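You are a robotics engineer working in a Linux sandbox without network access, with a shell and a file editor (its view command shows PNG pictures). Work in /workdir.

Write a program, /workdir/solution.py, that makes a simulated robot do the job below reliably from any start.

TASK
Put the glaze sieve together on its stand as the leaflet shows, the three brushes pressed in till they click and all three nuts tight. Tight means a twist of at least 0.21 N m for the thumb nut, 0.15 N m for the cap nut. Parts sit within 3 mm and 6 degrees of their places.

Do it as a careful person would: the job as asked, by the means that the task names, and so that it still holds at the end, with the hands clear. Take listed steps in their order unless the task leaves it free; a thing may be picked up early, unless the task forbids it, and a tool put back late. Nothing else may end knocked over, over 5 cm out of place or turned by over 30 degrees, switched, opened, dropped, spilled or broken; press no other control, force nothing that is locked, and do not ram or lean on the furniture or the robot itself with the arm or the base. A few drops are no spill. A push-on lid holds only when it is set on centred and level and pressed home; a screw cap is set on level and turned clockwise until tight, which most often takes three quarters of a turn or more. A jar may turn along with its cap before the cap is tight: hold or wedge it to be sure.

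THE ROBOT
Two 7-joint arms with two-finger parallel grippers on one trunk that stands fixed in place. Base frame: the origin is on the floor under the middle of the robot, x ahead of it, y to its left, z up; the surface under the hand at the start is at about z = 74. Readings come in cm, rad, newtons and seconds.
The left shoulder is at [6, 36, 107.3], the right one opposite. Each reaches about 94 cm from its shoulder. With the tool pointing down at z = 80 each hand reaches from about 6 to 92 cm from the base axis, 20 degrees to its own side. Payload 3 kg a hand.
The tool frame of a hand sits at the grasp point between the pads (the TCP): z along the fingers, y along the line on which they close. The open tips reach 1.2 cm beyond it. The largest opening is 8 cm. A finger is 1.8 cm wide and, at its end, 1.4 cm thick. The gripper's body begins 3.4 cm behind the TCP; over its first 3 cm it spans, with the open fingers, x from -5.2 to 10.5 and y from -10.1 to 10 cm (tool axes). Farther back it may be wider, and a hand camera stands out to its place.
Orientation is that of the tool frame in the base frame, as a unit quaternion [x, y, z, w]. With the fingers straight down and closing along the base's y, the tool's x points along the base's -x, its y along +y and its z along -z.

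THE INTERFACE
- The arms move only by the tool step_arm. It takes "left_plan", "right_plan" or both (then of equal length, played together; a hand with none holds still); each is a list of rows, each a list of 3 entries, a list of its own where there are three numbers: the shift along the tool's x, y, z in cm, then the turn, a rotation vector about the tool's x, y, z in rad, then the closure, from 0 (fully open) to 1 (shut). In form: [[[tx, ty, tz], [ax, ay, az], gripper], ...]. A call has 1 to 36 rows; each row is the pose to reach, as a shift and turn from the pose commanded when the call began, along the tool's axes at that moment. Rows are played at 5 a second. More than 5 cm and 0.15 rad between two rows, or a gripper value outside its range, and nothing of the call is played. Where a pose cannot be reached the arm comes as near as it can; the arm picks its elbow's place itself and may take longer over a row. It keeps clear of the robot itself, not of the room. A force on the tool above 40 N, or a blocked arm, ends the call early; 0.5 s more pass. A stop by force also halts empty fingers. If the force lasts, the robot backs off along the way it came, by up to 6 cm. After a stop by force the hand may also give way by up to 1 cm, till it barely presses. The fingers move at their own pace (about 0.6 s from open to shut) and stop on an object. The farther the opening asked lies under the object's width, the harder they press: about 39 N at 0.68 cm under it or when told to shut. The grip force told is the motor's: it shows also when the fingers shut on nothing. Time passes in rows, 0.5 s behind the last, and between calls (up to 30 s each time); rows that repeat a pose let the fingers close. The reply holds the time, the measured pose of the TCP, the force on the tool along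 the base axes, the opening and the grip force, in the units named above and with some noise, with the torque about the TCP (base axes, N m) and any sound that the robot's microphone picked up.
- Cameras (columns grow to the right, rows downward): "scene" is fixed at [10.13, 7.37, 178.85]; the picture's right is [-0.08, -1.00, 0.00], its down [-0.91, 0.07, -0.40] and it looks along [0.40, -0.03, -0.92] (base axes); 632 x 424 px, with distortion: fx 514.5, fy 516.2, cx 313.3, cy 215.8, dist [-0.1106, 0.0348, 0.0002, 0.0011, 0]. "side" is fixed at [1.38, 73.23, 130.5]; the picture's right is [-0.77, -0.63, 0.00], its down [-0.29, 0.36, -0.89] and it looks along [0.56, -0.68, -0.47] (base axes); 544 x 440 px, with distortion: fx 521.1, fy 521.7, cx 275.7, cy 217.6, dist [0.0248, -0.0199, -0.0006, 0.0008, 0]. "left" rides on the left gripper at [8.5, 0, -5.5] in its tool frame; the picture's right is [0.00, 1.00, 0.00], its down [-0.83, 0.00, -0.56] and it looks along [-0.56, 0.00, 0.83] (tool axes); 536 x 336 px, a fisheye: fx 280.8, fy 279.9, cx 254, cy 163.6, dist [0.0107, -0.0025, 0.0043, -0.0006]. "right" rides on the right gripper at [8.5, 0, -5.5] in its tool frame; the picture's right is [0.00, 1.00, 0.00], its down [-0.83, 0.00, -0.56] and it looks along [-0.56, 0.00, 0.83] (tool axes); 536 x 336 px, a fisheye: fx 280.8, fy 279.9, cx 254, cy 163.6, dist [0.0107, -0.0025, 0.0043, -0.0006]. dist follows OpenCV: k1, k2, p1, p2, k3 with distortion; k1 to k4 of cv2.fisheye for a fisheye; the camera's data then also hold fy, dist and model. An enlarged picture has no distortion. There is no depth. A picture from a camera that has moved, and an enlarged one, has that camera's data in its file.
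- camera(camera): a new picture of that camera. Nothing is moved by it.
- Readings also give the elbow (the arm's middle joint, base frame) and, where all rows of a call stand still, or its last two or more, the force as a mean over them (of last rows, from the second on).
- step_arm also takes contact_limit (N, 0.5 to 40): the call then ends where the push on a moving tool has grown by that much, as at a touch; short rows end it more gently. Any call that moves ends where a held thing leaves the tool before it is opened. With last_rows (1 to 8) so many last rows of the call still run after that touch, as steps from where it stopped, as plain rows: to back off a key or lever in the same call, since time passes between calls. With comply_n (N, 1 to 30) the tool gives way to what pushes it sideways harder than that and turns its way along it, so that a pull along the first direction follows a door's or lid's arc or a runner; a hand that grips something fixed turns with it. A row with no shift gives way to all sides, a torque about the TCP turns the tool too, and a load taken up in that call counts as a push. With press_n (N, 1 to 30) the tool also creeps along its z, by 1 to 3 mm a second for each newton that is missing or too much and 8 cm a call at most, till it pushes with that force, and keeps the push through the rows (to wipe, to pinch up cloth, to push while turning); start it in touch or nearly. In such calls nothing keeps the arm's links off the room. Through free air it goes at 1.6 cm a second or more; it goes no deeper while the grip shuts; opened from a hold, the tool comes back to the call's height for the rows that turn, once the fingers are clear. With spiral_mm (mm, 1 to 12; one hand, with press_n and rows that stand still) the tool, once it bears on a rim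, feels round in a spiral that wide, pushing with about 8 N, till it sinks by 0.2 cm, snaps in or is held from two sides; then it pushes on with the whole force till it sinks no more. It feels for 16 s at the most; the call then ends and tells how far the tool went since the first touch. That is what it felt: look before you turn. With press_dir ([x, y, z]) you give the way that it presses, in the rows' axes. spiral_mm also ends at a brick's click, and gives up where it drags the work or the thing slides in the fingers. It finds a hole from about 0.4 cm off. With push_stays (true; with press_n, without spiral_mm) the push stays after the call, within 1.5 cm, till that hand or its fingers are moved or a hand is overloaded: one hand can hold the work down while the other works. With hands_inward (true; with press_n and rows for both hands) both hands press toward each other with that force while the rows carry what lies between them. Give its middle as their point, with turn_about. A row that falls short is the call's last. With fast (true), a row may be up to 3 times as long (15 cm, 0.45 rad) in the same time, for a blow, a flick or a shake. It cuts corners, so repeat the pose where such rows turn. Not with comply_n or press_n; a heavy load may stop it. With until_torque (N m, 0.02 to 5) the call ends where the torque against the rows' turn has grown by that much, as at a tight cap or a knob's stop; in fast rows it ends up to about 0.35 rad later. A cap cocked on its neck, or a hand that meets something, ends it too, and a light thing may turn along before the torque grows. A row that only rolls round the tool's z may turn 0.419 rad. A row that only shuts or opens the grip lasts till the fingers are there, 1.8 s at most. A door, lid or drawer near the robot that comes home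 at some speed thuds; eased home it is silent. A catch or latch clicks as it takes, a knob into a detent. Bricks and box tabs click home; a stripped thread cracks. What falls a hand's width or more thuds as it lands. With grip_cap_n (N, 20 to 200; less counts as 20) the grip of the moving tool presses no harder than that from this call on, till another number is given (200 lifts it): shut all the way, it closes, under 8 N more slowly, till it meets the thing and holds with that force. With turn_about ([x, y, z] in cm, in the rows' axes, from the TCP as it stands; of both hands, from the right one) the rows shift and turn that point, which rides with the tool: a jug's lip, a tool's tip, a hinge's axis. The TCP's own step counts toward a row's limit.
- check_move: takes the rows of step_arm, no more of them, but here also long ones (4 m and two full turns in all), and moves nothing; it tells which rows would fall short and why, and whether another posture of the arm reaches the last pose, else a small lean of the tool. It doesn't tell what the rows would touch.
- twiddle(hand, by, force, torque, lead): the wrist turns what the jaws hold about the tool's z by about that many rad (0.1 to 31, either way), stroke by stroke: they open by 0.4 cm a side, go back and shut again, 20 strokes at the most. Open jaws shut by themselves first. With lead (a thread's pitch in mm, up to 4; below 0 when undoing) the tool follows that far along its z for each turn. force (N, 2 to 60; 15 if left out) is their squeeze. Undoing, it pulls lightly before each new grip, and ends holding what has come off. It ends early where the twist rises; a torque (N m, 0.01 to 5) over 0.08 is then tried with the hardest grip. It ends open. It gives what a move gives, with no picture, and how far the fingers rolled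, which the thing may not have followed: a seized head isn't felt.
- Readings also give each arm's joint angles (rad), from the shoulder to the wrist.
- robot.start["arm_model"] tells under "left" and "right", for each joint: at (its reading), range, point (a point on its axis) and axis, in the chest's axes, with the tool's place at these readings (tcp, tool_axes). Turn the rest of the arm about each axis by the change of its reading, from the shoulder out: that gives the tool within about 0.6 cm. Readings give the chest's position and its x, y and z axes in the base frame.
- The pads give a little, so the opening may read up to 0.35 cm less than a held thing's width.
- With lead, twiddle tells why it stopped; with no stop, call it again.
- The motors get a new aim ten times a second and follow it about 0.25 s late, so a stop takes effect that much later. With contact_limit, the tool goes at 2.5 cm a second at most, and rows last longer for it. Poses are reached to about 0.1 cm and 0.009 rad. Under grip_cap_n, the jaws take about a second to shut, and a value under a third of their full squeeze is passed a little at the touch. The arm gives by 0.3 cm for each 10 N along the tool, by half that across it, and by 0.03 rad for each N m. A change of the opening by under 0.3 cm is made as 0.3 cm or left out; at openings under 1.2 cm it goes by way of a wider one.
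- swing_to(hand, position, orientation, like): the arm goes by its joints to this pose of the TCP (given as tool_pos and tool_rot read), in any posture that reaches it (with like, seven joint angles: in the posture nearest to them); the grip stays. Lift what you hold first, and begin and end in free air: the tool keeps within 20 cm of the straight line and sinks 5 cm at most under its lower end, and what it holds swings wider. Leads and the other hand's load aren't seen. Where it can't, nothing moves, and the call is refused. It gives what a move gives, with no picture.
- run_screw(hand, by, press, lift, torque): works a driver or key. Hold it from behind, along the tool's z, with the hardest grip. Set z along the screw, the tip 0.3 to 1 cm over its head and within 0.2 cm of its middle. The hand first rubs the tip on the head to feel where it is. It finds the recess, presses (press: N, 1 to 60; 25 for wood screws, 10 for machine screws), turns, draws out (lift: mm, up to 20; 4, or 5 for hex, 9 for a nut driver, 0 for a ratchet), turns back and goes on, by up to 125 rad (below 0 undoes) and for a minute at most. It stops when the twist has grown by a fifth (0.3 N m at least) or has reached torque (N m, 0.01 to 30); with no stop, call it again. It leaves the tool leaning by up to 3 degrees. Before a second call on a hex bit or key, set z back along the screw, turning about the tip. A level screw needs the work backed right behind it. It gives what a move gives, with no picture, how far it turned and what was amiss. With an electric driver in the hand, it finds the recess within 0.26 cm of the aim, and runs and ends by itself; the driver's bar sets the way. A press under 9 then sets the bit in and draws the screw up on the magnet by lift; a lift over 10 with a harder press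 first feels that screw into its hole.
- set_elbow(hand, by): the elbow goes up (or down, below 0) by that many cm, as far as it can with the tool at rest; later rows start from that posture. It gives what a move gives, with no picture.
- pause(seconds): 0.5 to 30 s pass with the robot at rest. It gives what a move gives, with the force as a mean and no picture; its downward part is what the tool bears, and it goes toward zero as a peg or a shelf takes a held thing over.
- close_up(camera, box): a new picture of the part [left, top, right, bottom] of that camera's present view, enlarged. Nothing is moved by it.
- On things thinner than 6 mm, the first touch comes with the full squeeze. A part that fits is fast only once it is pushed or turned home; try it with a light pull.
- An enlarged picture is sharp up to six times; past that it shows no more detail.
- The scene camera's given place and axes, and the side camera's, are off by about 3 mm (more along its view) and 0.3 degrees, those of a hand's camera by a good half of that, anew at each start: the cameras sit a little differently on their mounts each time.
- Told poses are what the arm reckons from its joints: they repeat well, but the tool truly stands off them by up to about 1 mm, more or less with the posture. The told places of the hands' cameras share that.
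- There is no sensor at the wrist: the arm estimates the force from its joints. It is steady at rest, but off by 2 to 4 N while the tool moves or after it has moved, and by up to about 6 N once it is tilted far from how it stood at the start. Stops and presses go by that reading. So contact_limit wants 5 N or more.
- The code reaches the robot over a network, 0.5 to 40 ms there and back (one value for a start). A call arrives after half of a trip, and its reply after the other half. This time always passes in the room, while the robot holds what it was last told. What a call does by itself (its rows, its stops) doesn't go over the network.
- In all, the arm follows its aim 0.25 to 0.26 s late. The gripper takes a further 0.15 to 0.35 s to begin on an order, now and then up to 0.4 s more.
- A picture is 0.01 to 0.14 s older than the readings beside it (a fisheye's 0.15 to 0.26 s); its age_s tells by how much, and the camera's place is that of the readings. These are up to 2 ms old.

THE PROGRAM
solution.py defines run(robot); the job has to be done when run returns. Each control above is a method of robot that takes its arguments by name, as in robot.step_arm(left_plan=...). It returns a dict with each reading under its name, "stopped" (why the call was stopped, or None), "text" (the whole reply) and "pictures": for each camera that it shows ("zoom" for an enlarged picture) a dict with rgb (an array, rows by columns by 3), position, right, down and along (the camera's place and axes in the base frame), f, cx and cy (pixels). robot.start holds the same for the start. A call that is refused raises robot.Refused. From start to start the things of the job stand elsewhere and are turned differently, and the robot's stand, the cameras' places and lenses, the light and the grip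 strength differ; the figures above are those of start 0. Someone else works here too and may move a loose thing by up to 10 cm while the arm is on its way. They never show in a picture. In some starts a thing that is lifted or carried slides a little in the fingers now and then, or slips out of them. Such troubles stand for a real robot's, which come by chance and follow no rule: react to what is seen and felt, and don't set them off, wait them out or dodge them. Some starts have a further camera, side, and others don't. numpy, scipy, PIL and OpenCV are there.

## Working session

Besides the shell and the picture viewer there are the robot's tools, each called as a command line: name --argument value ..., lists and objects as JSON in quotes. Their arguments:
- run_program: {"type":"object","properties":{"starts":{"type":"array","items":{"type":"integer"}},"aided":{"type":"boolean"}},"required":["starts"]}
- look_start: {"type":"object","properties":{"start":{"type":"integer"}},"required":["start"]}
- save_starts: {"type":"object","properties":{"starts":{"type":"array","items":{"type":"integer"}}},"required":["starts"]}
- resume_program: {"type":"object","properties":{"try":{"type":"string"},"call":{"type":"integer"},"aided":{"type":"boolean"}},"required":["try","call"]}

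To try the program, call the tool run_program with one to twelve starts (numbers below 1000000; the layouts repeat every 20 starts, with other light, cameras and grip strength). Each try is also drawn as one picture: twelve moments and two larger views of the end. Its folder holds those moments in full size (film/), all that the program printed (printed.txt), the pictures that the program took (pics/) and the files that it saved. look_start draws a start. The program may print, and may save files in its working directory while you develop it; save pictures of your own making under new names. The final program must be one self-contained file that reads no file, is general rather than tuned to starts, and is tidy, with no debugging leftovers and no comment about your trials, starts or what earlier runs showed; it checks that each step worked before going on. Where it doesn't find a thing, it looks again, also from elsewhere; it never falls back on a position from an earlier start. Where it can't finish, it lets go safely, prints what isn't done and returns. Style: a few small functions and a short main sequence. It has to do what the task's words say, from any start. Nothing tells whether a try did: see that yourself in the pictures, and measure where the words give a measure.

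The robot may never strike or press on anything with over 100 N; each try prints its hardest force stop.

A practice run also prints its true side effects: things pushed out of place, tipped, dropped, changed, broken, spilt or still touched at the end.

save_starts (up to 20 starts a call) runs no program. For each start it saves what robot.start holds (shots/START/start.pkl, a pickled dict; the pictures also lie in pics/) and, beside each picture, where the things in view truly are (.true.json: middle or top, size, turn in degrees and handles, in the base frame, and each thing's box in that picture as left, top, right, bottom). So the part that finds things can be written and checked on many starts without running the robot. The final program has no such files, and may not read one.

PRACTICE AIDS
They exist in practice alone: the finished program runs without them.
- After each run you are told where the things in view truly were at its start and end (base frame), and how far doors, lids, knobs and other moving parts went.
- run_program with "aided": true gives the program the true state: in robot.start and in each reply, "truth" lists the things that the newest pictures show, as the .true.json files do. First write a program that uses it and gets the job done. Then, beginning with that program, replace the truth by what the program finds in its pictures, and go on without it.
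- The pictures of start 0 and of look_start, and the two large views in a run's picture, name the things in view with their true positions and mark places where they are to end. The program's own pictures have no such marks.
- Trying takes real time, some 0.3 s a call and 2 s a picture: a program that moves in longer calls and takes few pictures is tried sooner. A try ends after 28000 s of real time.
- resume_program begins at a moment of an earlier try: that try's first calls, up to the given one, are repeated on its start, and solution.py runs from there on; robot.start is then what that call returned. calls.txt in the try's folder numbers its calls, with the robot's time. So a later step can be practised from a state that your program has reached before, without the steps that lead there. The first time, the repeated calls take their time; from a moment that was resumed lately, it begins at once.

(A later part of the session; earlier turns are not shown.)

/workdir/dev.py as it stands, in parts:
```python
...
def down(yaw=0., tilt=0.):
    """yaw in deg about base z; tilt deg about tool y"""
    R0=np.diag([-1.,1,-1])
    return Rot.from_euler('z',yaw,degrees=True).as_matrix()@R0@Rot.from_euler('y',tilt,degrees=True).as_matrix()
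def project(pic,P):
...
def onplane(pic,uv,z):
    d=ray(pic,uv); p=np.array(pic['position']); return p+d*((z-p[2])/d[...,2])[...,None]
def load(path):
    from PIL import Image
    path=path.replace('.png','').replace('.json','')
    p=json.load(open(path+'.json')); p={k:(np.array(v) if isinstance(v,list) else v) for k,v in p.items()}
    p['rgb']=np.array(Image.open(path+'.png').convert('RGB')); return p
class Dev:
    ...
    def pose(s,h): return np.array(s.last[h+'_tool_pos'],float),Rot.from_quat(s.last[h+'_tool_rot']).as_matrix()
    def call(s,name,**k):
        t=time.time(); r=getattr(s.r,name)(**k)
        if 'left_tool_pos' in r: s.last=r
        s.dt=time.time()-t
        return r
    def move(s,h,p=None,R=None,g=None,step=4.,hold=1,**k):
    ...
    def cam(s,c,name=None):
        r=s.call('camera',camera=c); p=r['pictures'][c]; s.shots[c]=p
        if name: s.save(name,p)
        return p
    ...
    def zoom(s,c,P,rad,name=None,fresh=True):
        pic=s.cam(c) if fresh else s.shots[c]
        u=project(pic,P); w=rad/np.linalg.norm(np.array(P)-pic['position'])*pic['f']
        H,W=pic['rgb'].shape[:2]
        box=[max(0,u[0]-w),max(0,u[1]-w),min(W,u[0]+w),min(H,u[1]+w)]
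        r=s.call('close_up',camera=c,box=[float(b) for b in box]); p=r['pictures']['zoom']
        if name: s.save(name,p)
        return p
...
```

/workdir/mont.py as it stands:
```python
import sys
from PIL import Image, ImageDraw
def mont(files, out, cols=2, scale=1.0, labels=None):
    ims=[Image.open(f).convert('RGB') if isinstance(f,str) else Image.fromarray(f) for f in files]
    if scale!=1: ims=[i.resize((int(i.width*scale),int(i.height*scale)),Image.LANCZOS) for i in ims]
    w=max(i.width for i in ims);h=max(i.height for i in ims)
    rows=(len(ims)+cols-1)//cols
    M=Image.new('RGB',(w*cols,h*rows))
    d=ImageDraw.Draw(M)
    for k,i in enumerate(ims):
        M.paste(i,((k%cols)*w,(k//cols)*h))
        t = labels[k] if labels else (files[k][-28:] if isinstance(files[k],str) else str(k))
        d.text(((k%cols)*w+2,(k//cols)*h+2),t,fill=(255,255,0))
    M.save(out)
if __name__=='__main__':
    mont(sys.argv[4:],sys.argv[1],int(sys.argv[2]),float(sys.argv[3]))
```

```bash
cd /workdir; R=runs/003_start0; head -c 3000 $R/printed.txt; grep ^move $R/printed.txt | head -12; head -8 $R/calls.txt; python3 mont.py v/a.png 3 1 $R/st0.png $R/stz0.png $R/stp0_0.png $R/st1.png $R/stz1.png $R/stp1_1.png $R/grip_side.png $R/stand_side.png $R/closed.png
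```

```text
move left [ 40.  45. 110.] err [-0.03 -0.02 -0.03] [0. 0. 0.] F [0.9, -0.8, -0.9] w 8.02 0.0 t 2.0 
time_s: 2.0
left_tool_pos: [39.97, 44.98, 109.97]
left_tool_rot: [0.0, 1.0, 0.0, 0.0]
left_ft_force: [0.9, -0.8, -0.9]
left_torque: [0.11, 0.05, -0.15]
left_width: 8.02
left_grasp_force: 0.0
left_joint angles: [-0.141, -0.646, -0.103, 2.601, -0.066, 1.185, -0.197]
left_elbow: [-6.48, 35.1, 137.49]
right_tool_pos: [65.93, -14.99, 105.01]
right_tool_rot: [-0.001, 1.0, 0.0, 0.0]
right_ft_force: [1.3, 1.6, 0.2]
right_torque: [-0.17, 0.18, -0.03]
right_width: 8.02
right_grasp_force: 0.0
right_joint angles: [0.267, 0.281, 0.079, 1.752, -0.024, 1.11, 0.351]
right_elbow: [21.91, -31.01, 135.4]
left joints allow a turn about the tool's z of: [4.363, -3.316]
chest position: [-0.01, 0.0, 107.3]
chest axes: [[1.0, 0.0001, 0.0], [-0.0001, 1.0, 0.0], [0.0, 0.0, 1.0]] dict_keys(['stopped', 'text', 'time_s', 'left_tool_pos', 'left_tool_rot', 'left_ft_force', 'left_torque', 'left_width', 'left_grasp_force', 'left_joint angles', 'left_elbow', 'right_tool_pos', 'right_tool_rot', 'right_ft_force', 'right_torque', 'right_width', 'right_grasp_force', 'right_joint angles', 'right_elbow', "left joints allow a turn about the tool's z of", 'chest position', 'chest axes', 'truth', 'pictures']) 0.791693925857544
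move right [28.23  8.   95.19] err [ 0.   -0.05 -0.06] [ 0.003  0.001 -0.003] F [2.1, 1.7, 0.0] w 8.02 0.0 t 5.1 
move right [28.23  8.   95.19] err [0.   0.   0.06] [-0.006  0.003  0.005] F [1.0, 0.8, -1.3] w 8.02 0.1 t 6.0 
cam time 0.6484084129333496
{'position': array([18.03,  7.86, 95.13]), 'right': array([-0.0045,  1.    , -0.0056]), 'down': array([0.3731, 0.0068, 0.9278]), 'along': array([ 0.9278,  0.0021, -0.3731]), 'f': 888.2, 'cx': 265.7, 'cy': 268.8, 'age_s': 0.206} 0.5504846572875977
{'position': array([18.03,  7.86, 95.13]), 'right': array([-0.0044,  1.    , -0.0055]), 'down': array([0.3731, 0.0068, 0.9278]), 'along': array([ 0.9278,  0.002 , -0.3731]), 'f': 1707.6, 'cx': 758.0, 'cy': 8.8, 'age_s': 0.186}
{'position': array([18.03,  7.86, 95.13]), 'right': array([-0.0043,  1.    , -0.0055]), 'down': array([0.3731, 0.0067, 0.9278]), 'along': array([ 0.9278,  0.002 , -0.3731]), 'f': 1604.6, 'cx': -223.7, 'cy': 41.3, 'age_s': 0.189}
move right [ 39.43   8.   105.44] err [-0.06 -0.04  0.06] [0.004 0.    0.002] F [0.6, 0.7, 0.2] w 8.02 0.0 t 8.4 
move right [ 39.43   8.   105.44] err [ 0.03  0.07 -0.06] [ 0.004 -0.002  0.   ] F [0.5, 0.6, 0.0] w 8.02 0.0 t 9.4 
cam time 0.5765631198883057
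{'position': array([ 30.95,   7.96, 110.96]), 'right': array([-1.0e-04,  1.0e+00,  2.3e-03]), 'down': array([ 0.8256, -0.0012,  0.5643]), 'along': array([ 0.5643,  0.0019, -0.8255]), 'f': 885.5, 'cx': 268.6, 'cy': 270.8, 'age_s': 0.192} 0.5584728717803955
{'position': array([ 30.94,   7.96, 110.97]), 'right': array([-1.0e-04,  1.0e+00,  2.4e-03]), 'down': array([ 0.8255, -0.0013,  0.5644]), 'along': array([ 0.5644,  0.002 , -0.8255]), 'f': 1555.5, 'cx': 757.5, 'cy': 80.7, 'agmove left [ 40.  45. 110.] err [-0.03 -0.02 -0.03] [0. 0. 0.] F [0.9, -0.8, -0.9] w 8.02 0.0 t 2.0 
move right [28.23  8.   95.19] err [ 0.   -0.05 -0.06] [ 0.003  0.001 -0.003] F [2.1, 1.7, 0.0] w 8.02 0.0 t 5.1 
move right [28.23  8.   95.19] err [0.   0.   0.06] [-0.006  0.003  0.005] F [1.0, 0.8, -1.3] w 8.02 0.1 t 6.0 
move right [ 39.43   8.   105.44] err [-0.06 -0.04  0.06] [0.004 0.    0.002] F [0.6, 0.7, 0.2] w 8.02 0.0 t 8.4 
move right [ 39.43   8.   105.44] err [ 0.03  0.07 -0.06] [ 0.004 -0.002  0.   ] F [0.5, 0.6, 0.0] w 8.02 0.0 t 9.4 
move right [ 45.02  -1.67 105.44] err [-0.02 -0.05  0.09] [-0.001  0.002 -0.004] F [-0.8, 0.2, 0.7] w 8.02 0.1 t 12.4 
move right [ 45.02  -1.67 105.44] err [-0.02 -0.02 -0.03] [-0.003  0.001  0.004] F [1.2, 0.4, 2.1] w 8.02 0.0 t 13.3 
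move right [ 45.02  17.67 105.44] err [0.1  0.01 0.01] [-0.003 -0.005 -0.007] F [0.8, -0.3, 0.5] w 8.02 0.1 t 17.8 
move right [ 45.02  17.67 105.44] err [-0.01  0.01 -0.01] [-0.002  0.004  0.004] F [0.6, 0.4, -0.6] w 8.02 0.1 t 18.7 
move right [ 50.38   8.   107.97] err [-0.06 -0.03 -0.06] [ 0.003 -0.003 -0.003] F [1.7, 0.1, 0.9] w 8.02 0.1 t 21.9 
move right [ 50.38   8.   107.97] err [ 0.05 -0.01  0.06] [-0.004  0.001  0.001] F [1.9, 0.4, 0.1] w 8.02 0.1 t 22.9 
move right [ 50.  -5. 105.] err [-0.05 -0.02 -0.05] [0.002 0.    0.006] F [-0.4, 1.0, 1.4] w 8.02 0.1 t 25.1 
1 2.0 s step_arm
2 5.1 s step_arm
3 6.0 s step_arm
4 6.0 s camera
5 6.2 s close_up
6 6.4 s close_up
7 6.5 s close_up
8 8.4 s step_arm
```

View /workdir/v/a.png

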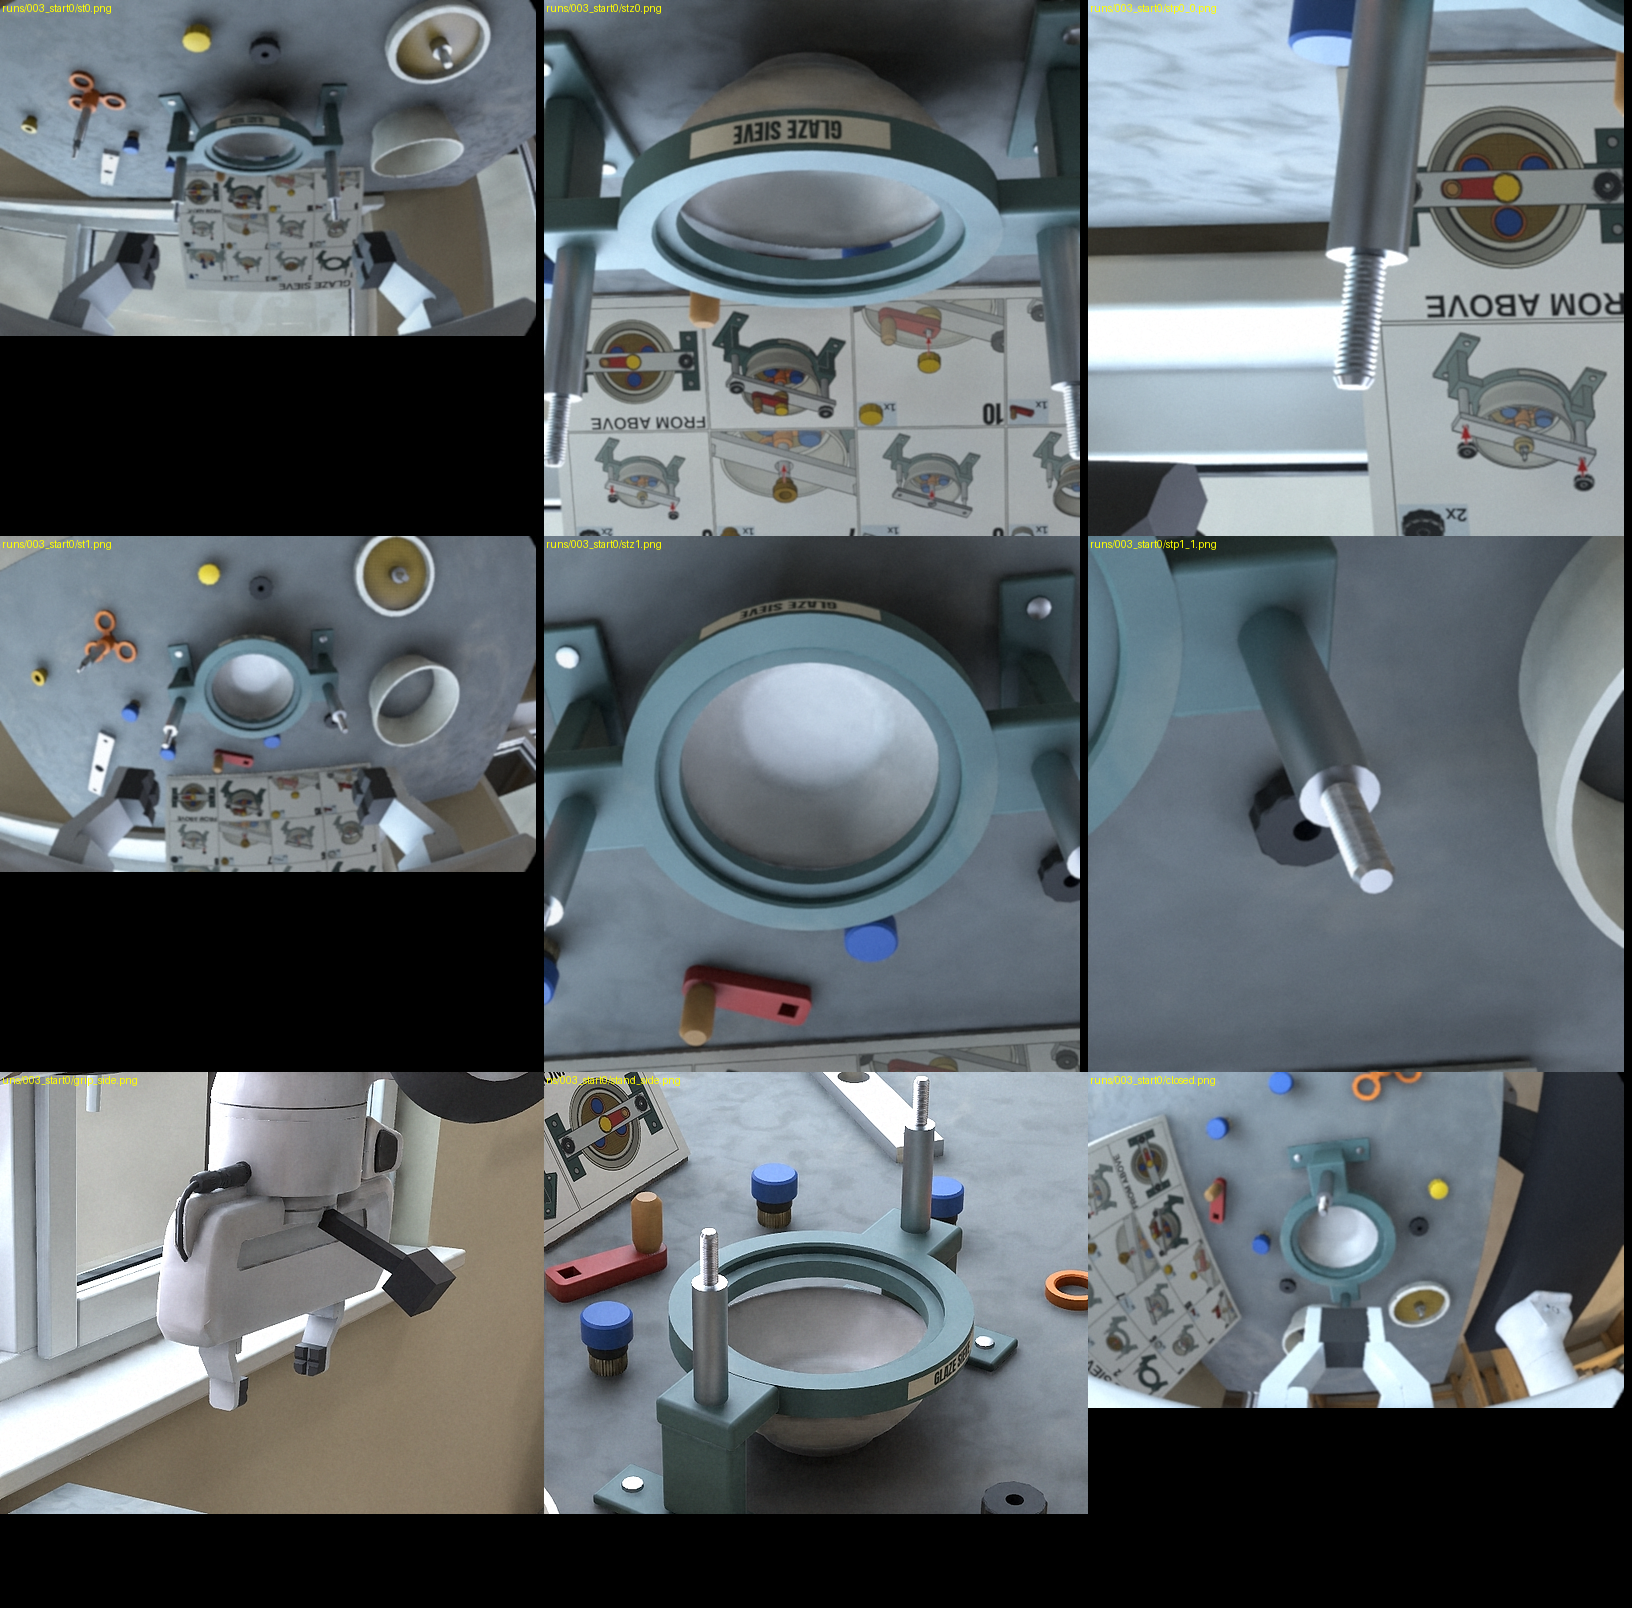

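```bash
cd /workdir; cat > x2.py <<'EOF'
def run(robot):
    d=Dev(robot)
    d.move('right',[50,-45,110],down(0))
    side=robot.start['pictures']['side']; c=np.array(side['position']); al=np.array(side['along'])
    P=c+al*62
    info={}
    def frame(kind):
        v=al/np.linalg.norm(al); z=np.array(side['down']); z=z-v*(v@z); z/=np.linalg.norm(z)
        if kind=='y': y=v; x=np.cross(y,z)
        if kind=='-y': y=-v; x=np.cross(y,z)
        if kind=='x': x=-v; y=np.cross(z,x)
        return np.c_[x,y,z]
    for kind in ('x','y','-y'):
        R=frame(kind); p=P+R[:,2]*4
        r=robot.swing_to(hand='left',position=p.tolist(),orientation=Rot.from_matrix(R).as_quat().tolist()); d.last=r
        d.move('left',p,R,g=0.5,hold=5); q,Q=d.pose('left')
        d.zoom('side',P-R[:,2]*4,16,'g_'+kind); d.zoom('side',P+R[:,2]*1,7,'gz_'+kind,False)
        info[kind]=(q,Q,d.last['left_width'])
    pickle.dump(info,open('info.pkl','wb'))
    # settling
    p=np.array([50,-30,105.]); R=down(0); d.move('right',p,R)
    def rel(rows):
        r=d.call('step_arm',right_plan=rows); q,Q=d.pose('right'); print(rows[-1],len(rows),np.round(q-p,2),np.round(Rot.from_matrix(Q@R.T).as_rotvec(),3),r['right_ft_force'],r['time_s'],round(d.dt,2))
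    for i in range(4): rel([[[0,0,0],[0,0,0],0]])
    for i in range(6): rel([[[-.03,0,0],[0,0,0],0]])
    for i in range(4): rel([[[-.2,0,0],[0,0,0],0]])
    for i in range(4): rel([[[0,0,0],[0,0,0.004],0]])
    for i in range(8): rel([[[0,0,2*(-1)**i],[0,0,0],0]]*3)
    for i in range(8): rel([[[0,0,1*(-1)**i*(k+1)],[0,0,0],0] for k in range(5)])
    for i in range(3): rel([[[0,0,0],[0,0,0],0]]*5)
EOF
cat dev.py x2.py > solution.py
cat > meas.py <<'EOF'
from dev import *
def rect(pic,o,ex,ey,xr,yr,res=40,grid=1.,label=True):
    xs=np.arange(xr[0],xr[1],1/res); ys=np.arange(yr[1],yr[0],-1/res)
    X,Y=np.meshgrid(xs,ys); P=np.array(o)+X[...,None]*np.array(ex)+Y[...,None]*np.array(ey)
    u=project(pic,P).astype(np.float32); im=cv2.remap(pic['rgb'],u[...,0],u[...,1],cv2.INTER_CUBIC)
    if grid:
        ov=im.copy()
        for x in np.arange(np.ceil(xr[0]/grid)*grid,xr[1],grid):
            i=int(round((x-xr[0])*res)); cv2.line(ov,(i,0),(i,len(ys)),(255,0,0),1)
            if label: cv2.putText(im,'%g'%round(x,2),(i+1,len(ys)-3),0,.35,(255,255,0),1); cv2.putText(ov,'%g'%round(x,2),(i+1,len(ys)-3),0,.35,(255,255,0),1)
        for y in np.arange(np.ceil(yr[0]/grid)*grid,yr[1],grid):
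            j=int(round((yr[1]-y)*res)); cv2.line(ov,(0,j),(len(xs),j),(255,0,0),1)
            if label: cv2.putText(im,'%g'%round(y,2),(1,j-2),0,.35,(255,255,0),1); cv2.putText(ov,'%g'%round(y,2),(1,j-2),0,.35,(255,255,0),1)
        im=cv2.addWeighted(im,.65,ov,.35,0)
    return im
EOF
```

```text
(no output)
```

run_program --starts '[0]' --aided true

```text
start 0: the program ran to its end; ended at 57 s after 54 calls; force stops 0; side effects: none; picture: runs/004_start0/film.png
truly, at the start (base frame, cm): mesh screen middle [35.0, 27.5, 75.8], turned 96.0 degrees; brush rotor middle [45.6, -13.3, 78.9], turned -34.0 degrees; sieve hopper middle [54.1, 34.0, 77.0], turned -86.0 degrees; sieve bridge middle [73.4, -25.4, 74.6], turned 150.0 degrees; brass bush middle [50.0, -30.1, 75.1], turned 29.0 degrees; sieve crank middle [68.9, 4.3, 76.3], turned -107.0 degrees; sieve brush middle [62.5, 11.1, 75.7], turned -116.0 degrees; sieve brush middle [65.8, -7.2, 75.7], turned -179.0 degrees; sieve brush middle [57.0, -12.2, 75.7], turned 117.0 degrees; thumb nut middle [59.9, 21.5, 74.7], turned -22.0 degrees; thumb nut middle [38.2, 9.0, 74.7], turned -146.0 degrees; cap nut middle [36.2, 2.5, 74.9], turned -9.0 degrees; leaflet middle [82.9, 11.7, 87.3], turned -85.0 degrees; catch bowl middle [50.6, 8.0, 76.3], turned 6.0 degrees
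truly, at the end (base frame, cm): mesh screen middle [35.0, 27.5, 75.8], turned 96.0 degrees; brush rotor middle [45.6, -13.3, 78.9], turned -34.0 degrees; sieve hopper middle [54.1, 34.0, 77.0], turned -86.0 degrees; sieve bridge middle [73.4, -25.4, 74.6], turned 150.0 degrees; brass bush middle [50.0, -30.1, 75.1], turned 29.0 degrees; sieve crank middle [68.9, 4.3, 76.3], turned -107.0 degrees; sieve brush middle [62.5, 11.1, 75.7], turned -116.0 degrees; sieve brush middle [65.8, -7.2, 75.7], turned -179.0 degrees; sieve brush middle [57.0, -12.2, 75.7], turned 117.0 degrees; thumb nut middle [59.9, 21.5, 74.7], turned -22.0 degrees; thumb nut middle [38.2, 9.0, 74.7], turned -146.0 degrees; cap nut middle [36.2, 2.5, 74.9], turned -9.0 degrees; catch bowl middle [50.6, 8.0, 76.3], turned 6.0 degrees
 -0.04  0.02] [0.    0.    0.002] [-0.8, -0.5, 1.7] 27.0 0.29
[[-0.2, 0, 0], [0, 0, 0], 0] 1 [ 0.81 -0.07  0.01] [0.    0.    0.002] [0.5, 0.5, 0.5] 27.8 0.46
[[-0.2, 0, 0], [0, 0, 0], 0] 1 [1.   0.02 0.01] [0.    0.    0.002] [0.7, -0.1, 0.3] 28.5 0.29
[[0, 0, 0], [0, 0, 0.004], 0] 1 [0.99 0.01 0.01] [ 0.     0.    -0.008] [0.4, 0.6, 0.7] 29.2 0.29
[[0, 0, 0], [0, 0, 0.004], 0] 1 [0.99 0.01 0.01] [ 0.     0.    -0.008] [0.4, 0.4, 0.7] 29.9 0.29
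[[0, 0, 0], [0, 0, 0.004], 0] 1 [0.99 0.01 0.01] [ 0.     0.    -0.016] [0.3, 0.3, 0.0] 30.7 0.29
[[0, 0, 0], [0, 0, 0.004], 0] 1 [0.99 0.01 0.01] [ 0.     0.    -0.016] [0.3, 0.3, 0.0] 31.4 0.29
[[0, 0, 2], [0, 0, 0], 0] 3 [ 1.06  0.02 -1.98] [ 0.     0.    -0.016] [0.9, -0.2, 0.2] 32.5 0.43
[[0, 0, -2], [0, 0, 0], 0] 3 [ 1.05  0.02 -0.02] [ 0.     0.    -0.016] [0.3, 0.9, 0.2] 33.7 0.59
[[0, 0, 2], [0, 0, 0], 0] 3 [ 0.98  0.02 -2.  ] [ 0.     0.    -0.016] [1.3, -0.6, 1.4] 34.8 0.44
[[0, 0, -2], [0, 0, 0], 0] 3 [ 0.97 -0.01  0.03] [ 0.     0.    -0.016] [0.3, 0.8, -0.3] 35.9 0.44
[[0, 0, 2], [0, 0, 0], 0] 3 [ 1.01  0.03 -1.99] [ 0.     0.    -0.016] [0.6, 0.6, 0.7] 37.1 0.44
[[0, 0, -2], [0, 0, 0], 0] 3 [ 1.   -0.02  0.  ] [ 0.     0.    -0.016] [-0.8, 1.1, 0.6] 38.2 0.44
[[0, 0, 2], [0, 0, 0], 0] 3 [ 1.01  0.02 -2.  ] [ 0.     0.    -0.016] [0.4, 1.2, 0.5] 39.3 0.62
[[0, 0, -2], [0, 0, 0], 0] 3 [ 1.02 -0.01  0.02] [ 0.     0.    -0.016] [0.6, 0.9, -1.2] 40.5 0.44
[[0, 0, 5], [0, 0, 0], 0] 5 [ 1.    0.02 -5.01] [ 0.     0.    -0.016] [0.6, 0.9, 1.8] 42.0 0.59
[[0, 0, -5], [0, 0, 0], 0] 5 [ 0.95 -0.01 -0.06] [ 0.     0.    -0.016] [0.1, 0.4, 1.0] 43.5 0.6
[[0, 0, 5], [0, 0, 0], 0] 5 [ 1.01  0.03 -4.98] [ 0.     0.    -0.016] [0.9, 1.6, 2.3] 45.0 0.78
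[[0, 0, -5], [0, 0, 0], 0] 5 [ 0.97 -0.01  0.02] [ 0.     0.    -0.016] [0.4, 1.5, 0.1] 46.6 0.6
[[0, 0, 5], [0, 0, 0], 0] 5 [ 1.01  0.03 -4.99] [ 0.     0.    -0.016] [1.7, 0.3, 0.7] 48.1 0.6
[[0, 0, -5], [0, 0, 0], 0] 5 [0.98 0.02 0.02] [ 0.     0.    -0.016] [1.9, 1.2, -0.1] 49.6 0.6
[[0, 0, 5], [0, 0, 0], 0] 5 [ 1.03  0.   -4.96] [ 0.     0.    -0.016] [0.8, 1.2, 1.5] 51.2 0.79
[[0, 0, -5], [0, 0, 0], 0] 5 [ 0.97  0.   -0.02] [ 0.     0.    -0.016] [0.1, 1.2, -0.9] 52.7 0.58
[[0, 0, 0], [0, 0, 0], 0] 5 [ 0.99  0.01 -0.03] [ 0.     0.    -0.016] [0.1, 1.0, -0.9] 54.2 0.55
[[0, 0, 0], [0, 0, 0], 0] 5 [ 0.98  0.01 -0.03] [ 0.     0.    -0.016] [0.0, 1.1, -1.0] 55.8 0.55
[[0, 0, 0], [0, 0, 0], 0] 5 [ 0.98  0.01 -0.03] [ 0.     0.    -0.016] [0.0, 1.1, -0.9] 57.3 0.74
```

```bash
cd /workdir; R=runs/004_start0; head -20 $R/printed.txt; python3 - <<'EOF'
from meas import *
from mont import mont
R='runs/004_start0/'
info=pickle.load(open(R+'info.pkl','rb'))
ims=[]
for k,ax in(('x',1),('y',0),('-y',0)):
    q,Q,w=info[k]
    ims.append(rect(load(R+'g_'+k),q,Q[:,ax],-Q[:,2],(-13,13),(-3,22),24))
for k,ax in(('x',1),('y',0),('-y',0)):
    q,Q,w=info[k]
    ims.append(rect(load(R+'gz_'+k),q,Q[:,ax],-Q[:,2],(-6.5,6.5),(-2,8),48))
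mont(ims,'v/a.png',3)
EOF
```

```text
move right [ 50. -45. 110.] err [-0.07  0.01  0.04] [0.    0.    0.002] F [0.4, 0.5, 0.2] w 8.02 0.0 t 2.7 
move left [34.98 32.22 98.11] err [ 0.09 -0.08  0.05] [0.005 0.001 0.004] F [0.6, -0.5, -0.4] w 3.99 0.1 t 6.0 
move left [34.98 32.22 98.11] err [ 0.01  0.02 -0.  ] [-0.002  0.002  0.003] F [0.2, -0.5, 1.2] w 3.99 0.0 t 10.8 
move left [34.98 32.22 98.11] err [-0.06 -0.05 -0.  ] [-0.002  0.001 -0.003] F [1.2, -0.7, 0.1] w 3.99 0.0 t 16.4 
move right [ 50. -30. 105.] err [ 0.01  0.02 -0.01] [0.    0.    0.002] F [0.8, 0.1, -0.2] w 8.02 0.0 t 18.3 
[[0, 0, 0], [0, 0, 0], 0] 1 [ 0.02 -0.01  0.01] [0.    0.    0.002] [0.7, 0.2, -0.2] 19.0 0.3
[[0, 0, 0], [0, 0, 0], 0] 1 [ 0.02 -0.01  0.01] [0.    0.    0.002] [0.7, 0.1, -0.1] 19.7 0.29
[[0, 0, 0], [0, 0, 0], 0] 1 [ 0.02 -0.01  0.01] [0.    0.    0.002] [0.7, 0.0, -0.1] 20.5 0.28
[[0, 0, 0], [0, 0, 0], 0] 1 [ 0.02 -0.01  0.01] [0.    0.    0.002] [0.9, 0.1, -0.1] 21.2 0.29
[[-0.03, 0, 0], [0, 0, 0], 0] 1 [ 0.02 -0.01  0.01] [0.    0.    0.002] [0.8, 0.1, -0.2] 21.9 0.29
[[-0.03, 0, 0], [0, 0, 0], 0] 1 [ 0.12 -0.04  0.  ] [0.    0.    0.002] [0.3, 0.1, 1.0] 22.6 0.46
[[-0.03, 0, 0], [0, 0, 0], 0] 1 [ 0.12 -0.03 -0.01] [0.    0.    0.002] [0.4, 0.3, 0.8] 23.4 0.29
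[[-0.03, 0, 0], [0, 0, 0], 0] 1 [ 0.12 -0.03 -0.01] [0.    0.    0.002] [0.4, 0.1, 0.9] 24.1 0.29
[[-0.03, 0, 0], [0, 0, 0], 0] 1 [ 0.12 -0.03 -0.01] [0.    0.    0.002] [0.4, 0.2, 0.7] 24.8 0.29
[[-0.03, 0, 0], [0, 0, 0], 0] 1 [ 0.22 -0.06  0.  ] [0.    0.    0.002] [0.9, -0.6, 1.0] 25.6 0.29
[[-0.2, 0, 0], [0, 0, 0], 0] 1 [0.41 0.02 0.02] [0.    0.    0.002] [0.3, 1.3, 1.0] 26.3 0.29
[[-0.2, 0, 0], [0, 0, 0], 0] 1 [ 0.6  -0.04  0.02] [0.    0.    0.002] [-0.8, -0.5, 1.7] 27.0 0.29
[[-0.2, 0, 0], [0, 0, 0], 0] 1 [ 0.81 -0.07  0.01] [0.    0.    0.002] [0.5, 0.5, 0.5] 27.8 0.46
[[-0.2, 0, 0], [0, 0, 0], 0] 1 [1.   0.02 0.01] [0.    0.    0.002] [0.7, -0.1, 0.3] 28.5 0.29
[[0, 0, 0], [0, 0, 0.004], 0] 1 [0.99 0.01 0.01] [ 0.     0.    -0.008] [0.4, 0.6, 0.7] 29.2 0.29
```

View /workdir/v/a.png

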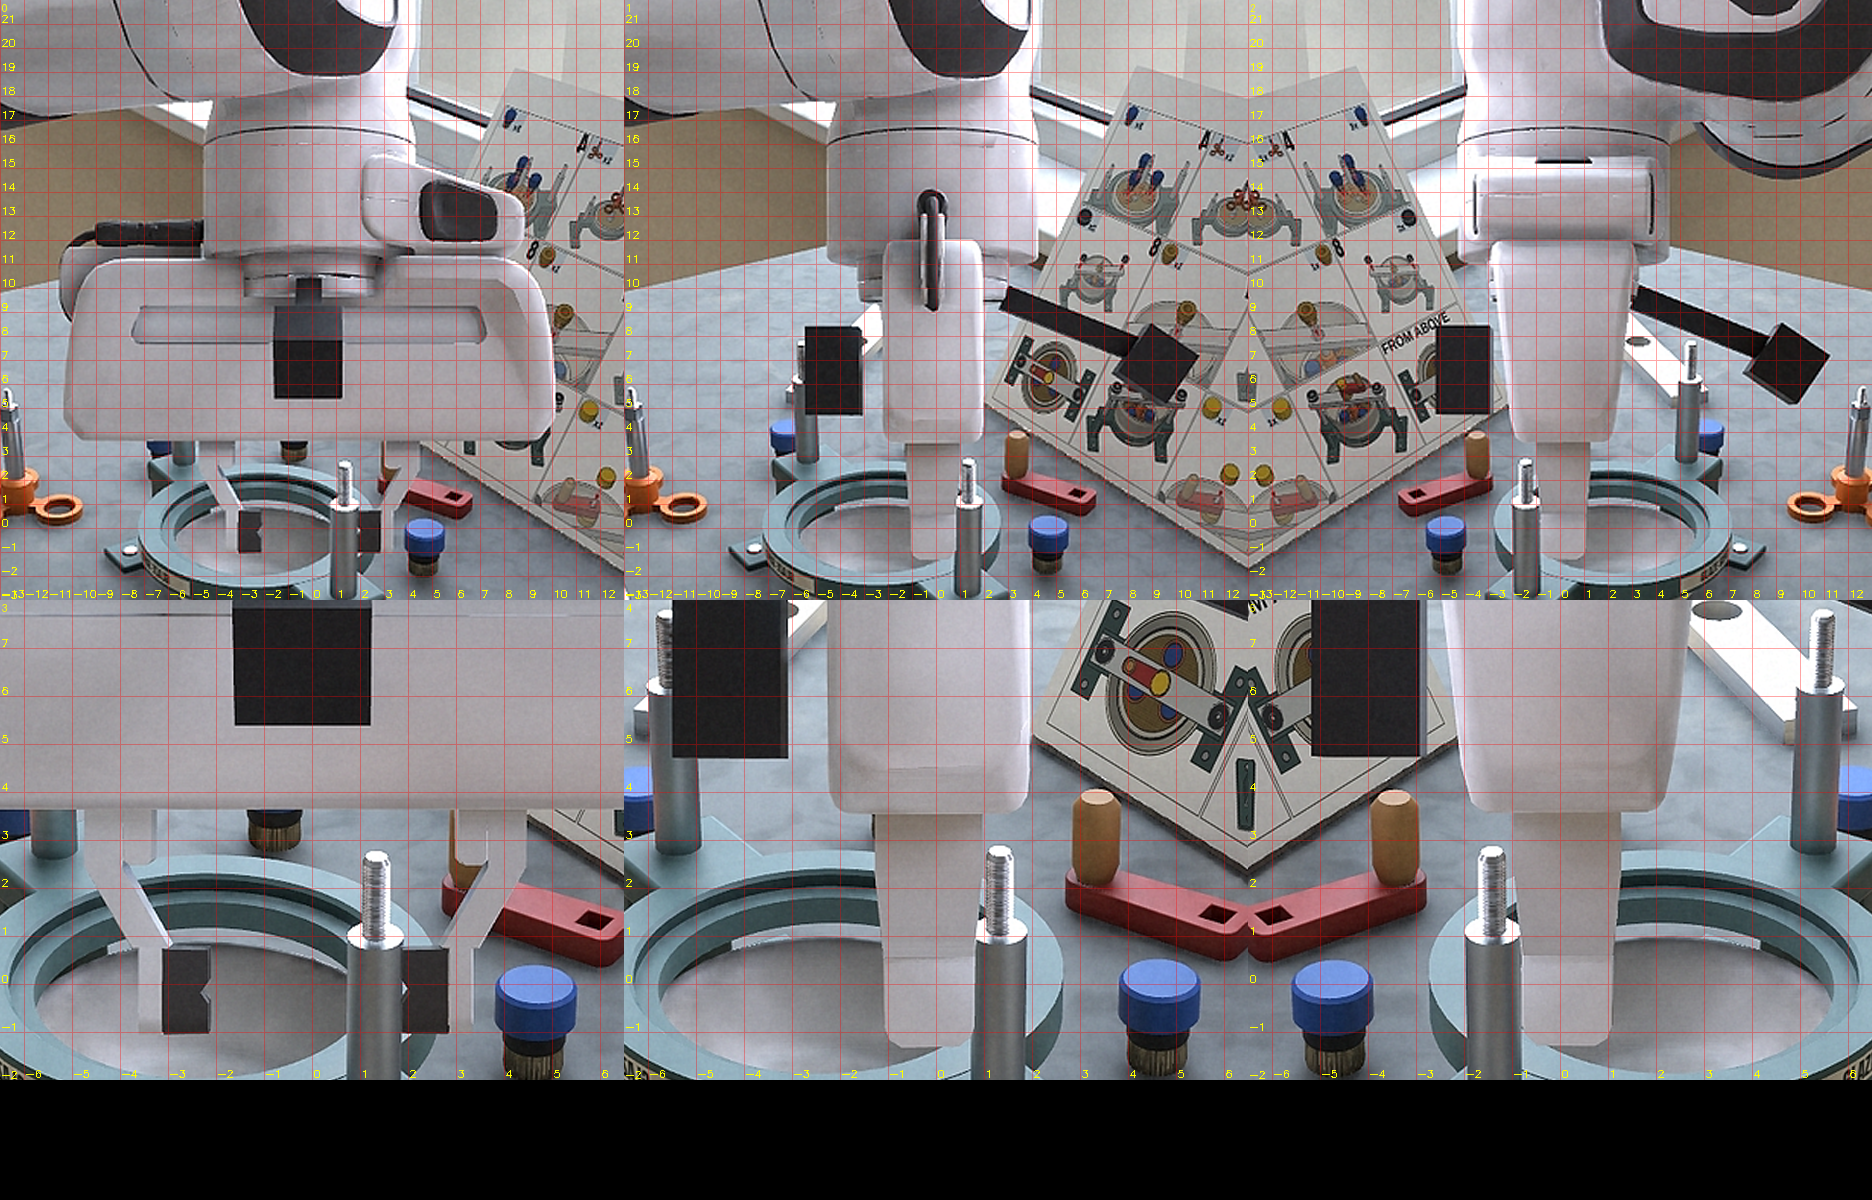

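```bash
cd /workdir; cat > x3.py <<'EOF'
def run(robot):
    d=Dev(robot)
    T=robot.start['truth']
    get=lambda n,i=0:[t for t in T if t['name']==n][i]
    d.move('right',[40,-60,115],down(-30))
    side=robot.start['pictures']['side']; c=np.array(side['position']); al=np.array(side['along'])
    P=c+al*52
    info={}
    def frame(kind,up=0):
        v=al/np.linalg.norm(al); z=np.array(side['down']); z=z-v*(v@z); z/=np.linalg.norm(z)
        x=v; y=np.cross(z,x)
        return np.c_[x,y,z]@Rot.from_euler('y',up,degrees=True).as_matrix()
    def show(name,p,yaw,g0,rad,cz):
        R0=down(yaw); p=np.array(p,float)
        d.move('left',[p[0],p[1],103],R0,g=g0)
        d.move('left',p,R0,step=3)
        d.cam('left',name+'_pre')
        d.move('left',p,R0,g=1,hold=4)
        d.cam('left',name+'_in')
        d.move('left',[p[0],p[1],103],R0)
        d.zoom('left',d.pose('left')[0],4,name+'_hand')
        for k,up in (('a',0),('b',-50)):
            R=frame('x',up); q=P-R[:,2]*cz
            d.move('left',q,R); q,Q=d.pose('left')
            d.zoom('side',P,rad,name+'_'+k); info[name+k]=(q,Q,d.last['left_width'],[t for t in d.last['truth']])
        d.move('left',[p[0],p[1],103],R0)
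        d.move('left',p+[0,0,.1],R0,step=3); d.move('left',None,None,g=g0,hold=4); d.move('left',[p[0],p[1],103],R0)
        pickle.dump(info,open('info.pkl','wb'))
    def at(n,z,i=0,off=(0,0)):
        t=get(n,i); a=np.radians(t['yaw']); return [t['centre'][0]+off[0]*np.cos(a)-off[1]*np.sin(a),t['centre'][1]+off[0]*np.sin(a)+off[1]*np.cos(a),z]
    show('screen',at('mesh screen',77.4),60,.5,8,2)
    show('cap',at('cap nut',76.2),0,.4,3,1)
    show('thumb',at('thumb nut',76.0,1),0,.4,3,1)
    show('brush',at('sieve brush',77.6,1),90,.4,3,2)
    show('bush',at('brass bush',76.6),0,.4,3,1)
    p=onplane(load_(robot),[366.5,97.5],83.7); print(p)
    show('rotor',[p[0],p[1],80.5],90,.4,7,1.5)
    t=get('sieve hopper'); show('hopper',[t['centre'][0],t['centre'][1]+7.4,79.9],0,.5,10,3)
    d.zoom('side',P,14,'back')
def load_(robot):
    return robot.close_up(camera='scene',box=[365,225,435,285])['pictures']['zoom']
EOF
cat dev.py x3.py > solution.py
python3 - <<'EOF'
from meas import *
from mont import mont
R='runs/003_start0/'
a=np.radians(6); ex=np.array([np.cos(a),np.sin(a),0]); ey=np.array([-np.sin(a),np.cos(a),0]); ez=np.array([0,0,1.])
o=np.array([50.6,8,74])
ims=[rect(load(R+'stand_side'),o,ey,ez,(-13,13),(0,18),36),rect(load(R+'st0'),o,ey,ez,(-13,13),(0,18),36),
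 rect(load('runs/002_start0/z_stand'),o+[0,0,7.2],-ey,ex,(-13,13),(-9,9),36),rect(load('runs/002_start0/z_stand'),o+[0,0,.6],-ey,ex,(-13,13),(-9,9),36)]
mont(ims,'v/a.png',2)
EOF
```

```text
Traceback (most recent call last):
  File "<stdin>", line 7, in <module>
  File "/workdir/dev.py", line 32, in load
    p=json.load(open(path+'.json')); p={k:(np.array(v) if isinstance(v,list) else v) for k,v in p.items()}
                ~~~~^^^^^^^^^^^^^^
FileNotFoundError: [Errno 2] No such file or directory: 'runs/002_start0/z_stand.json'
```

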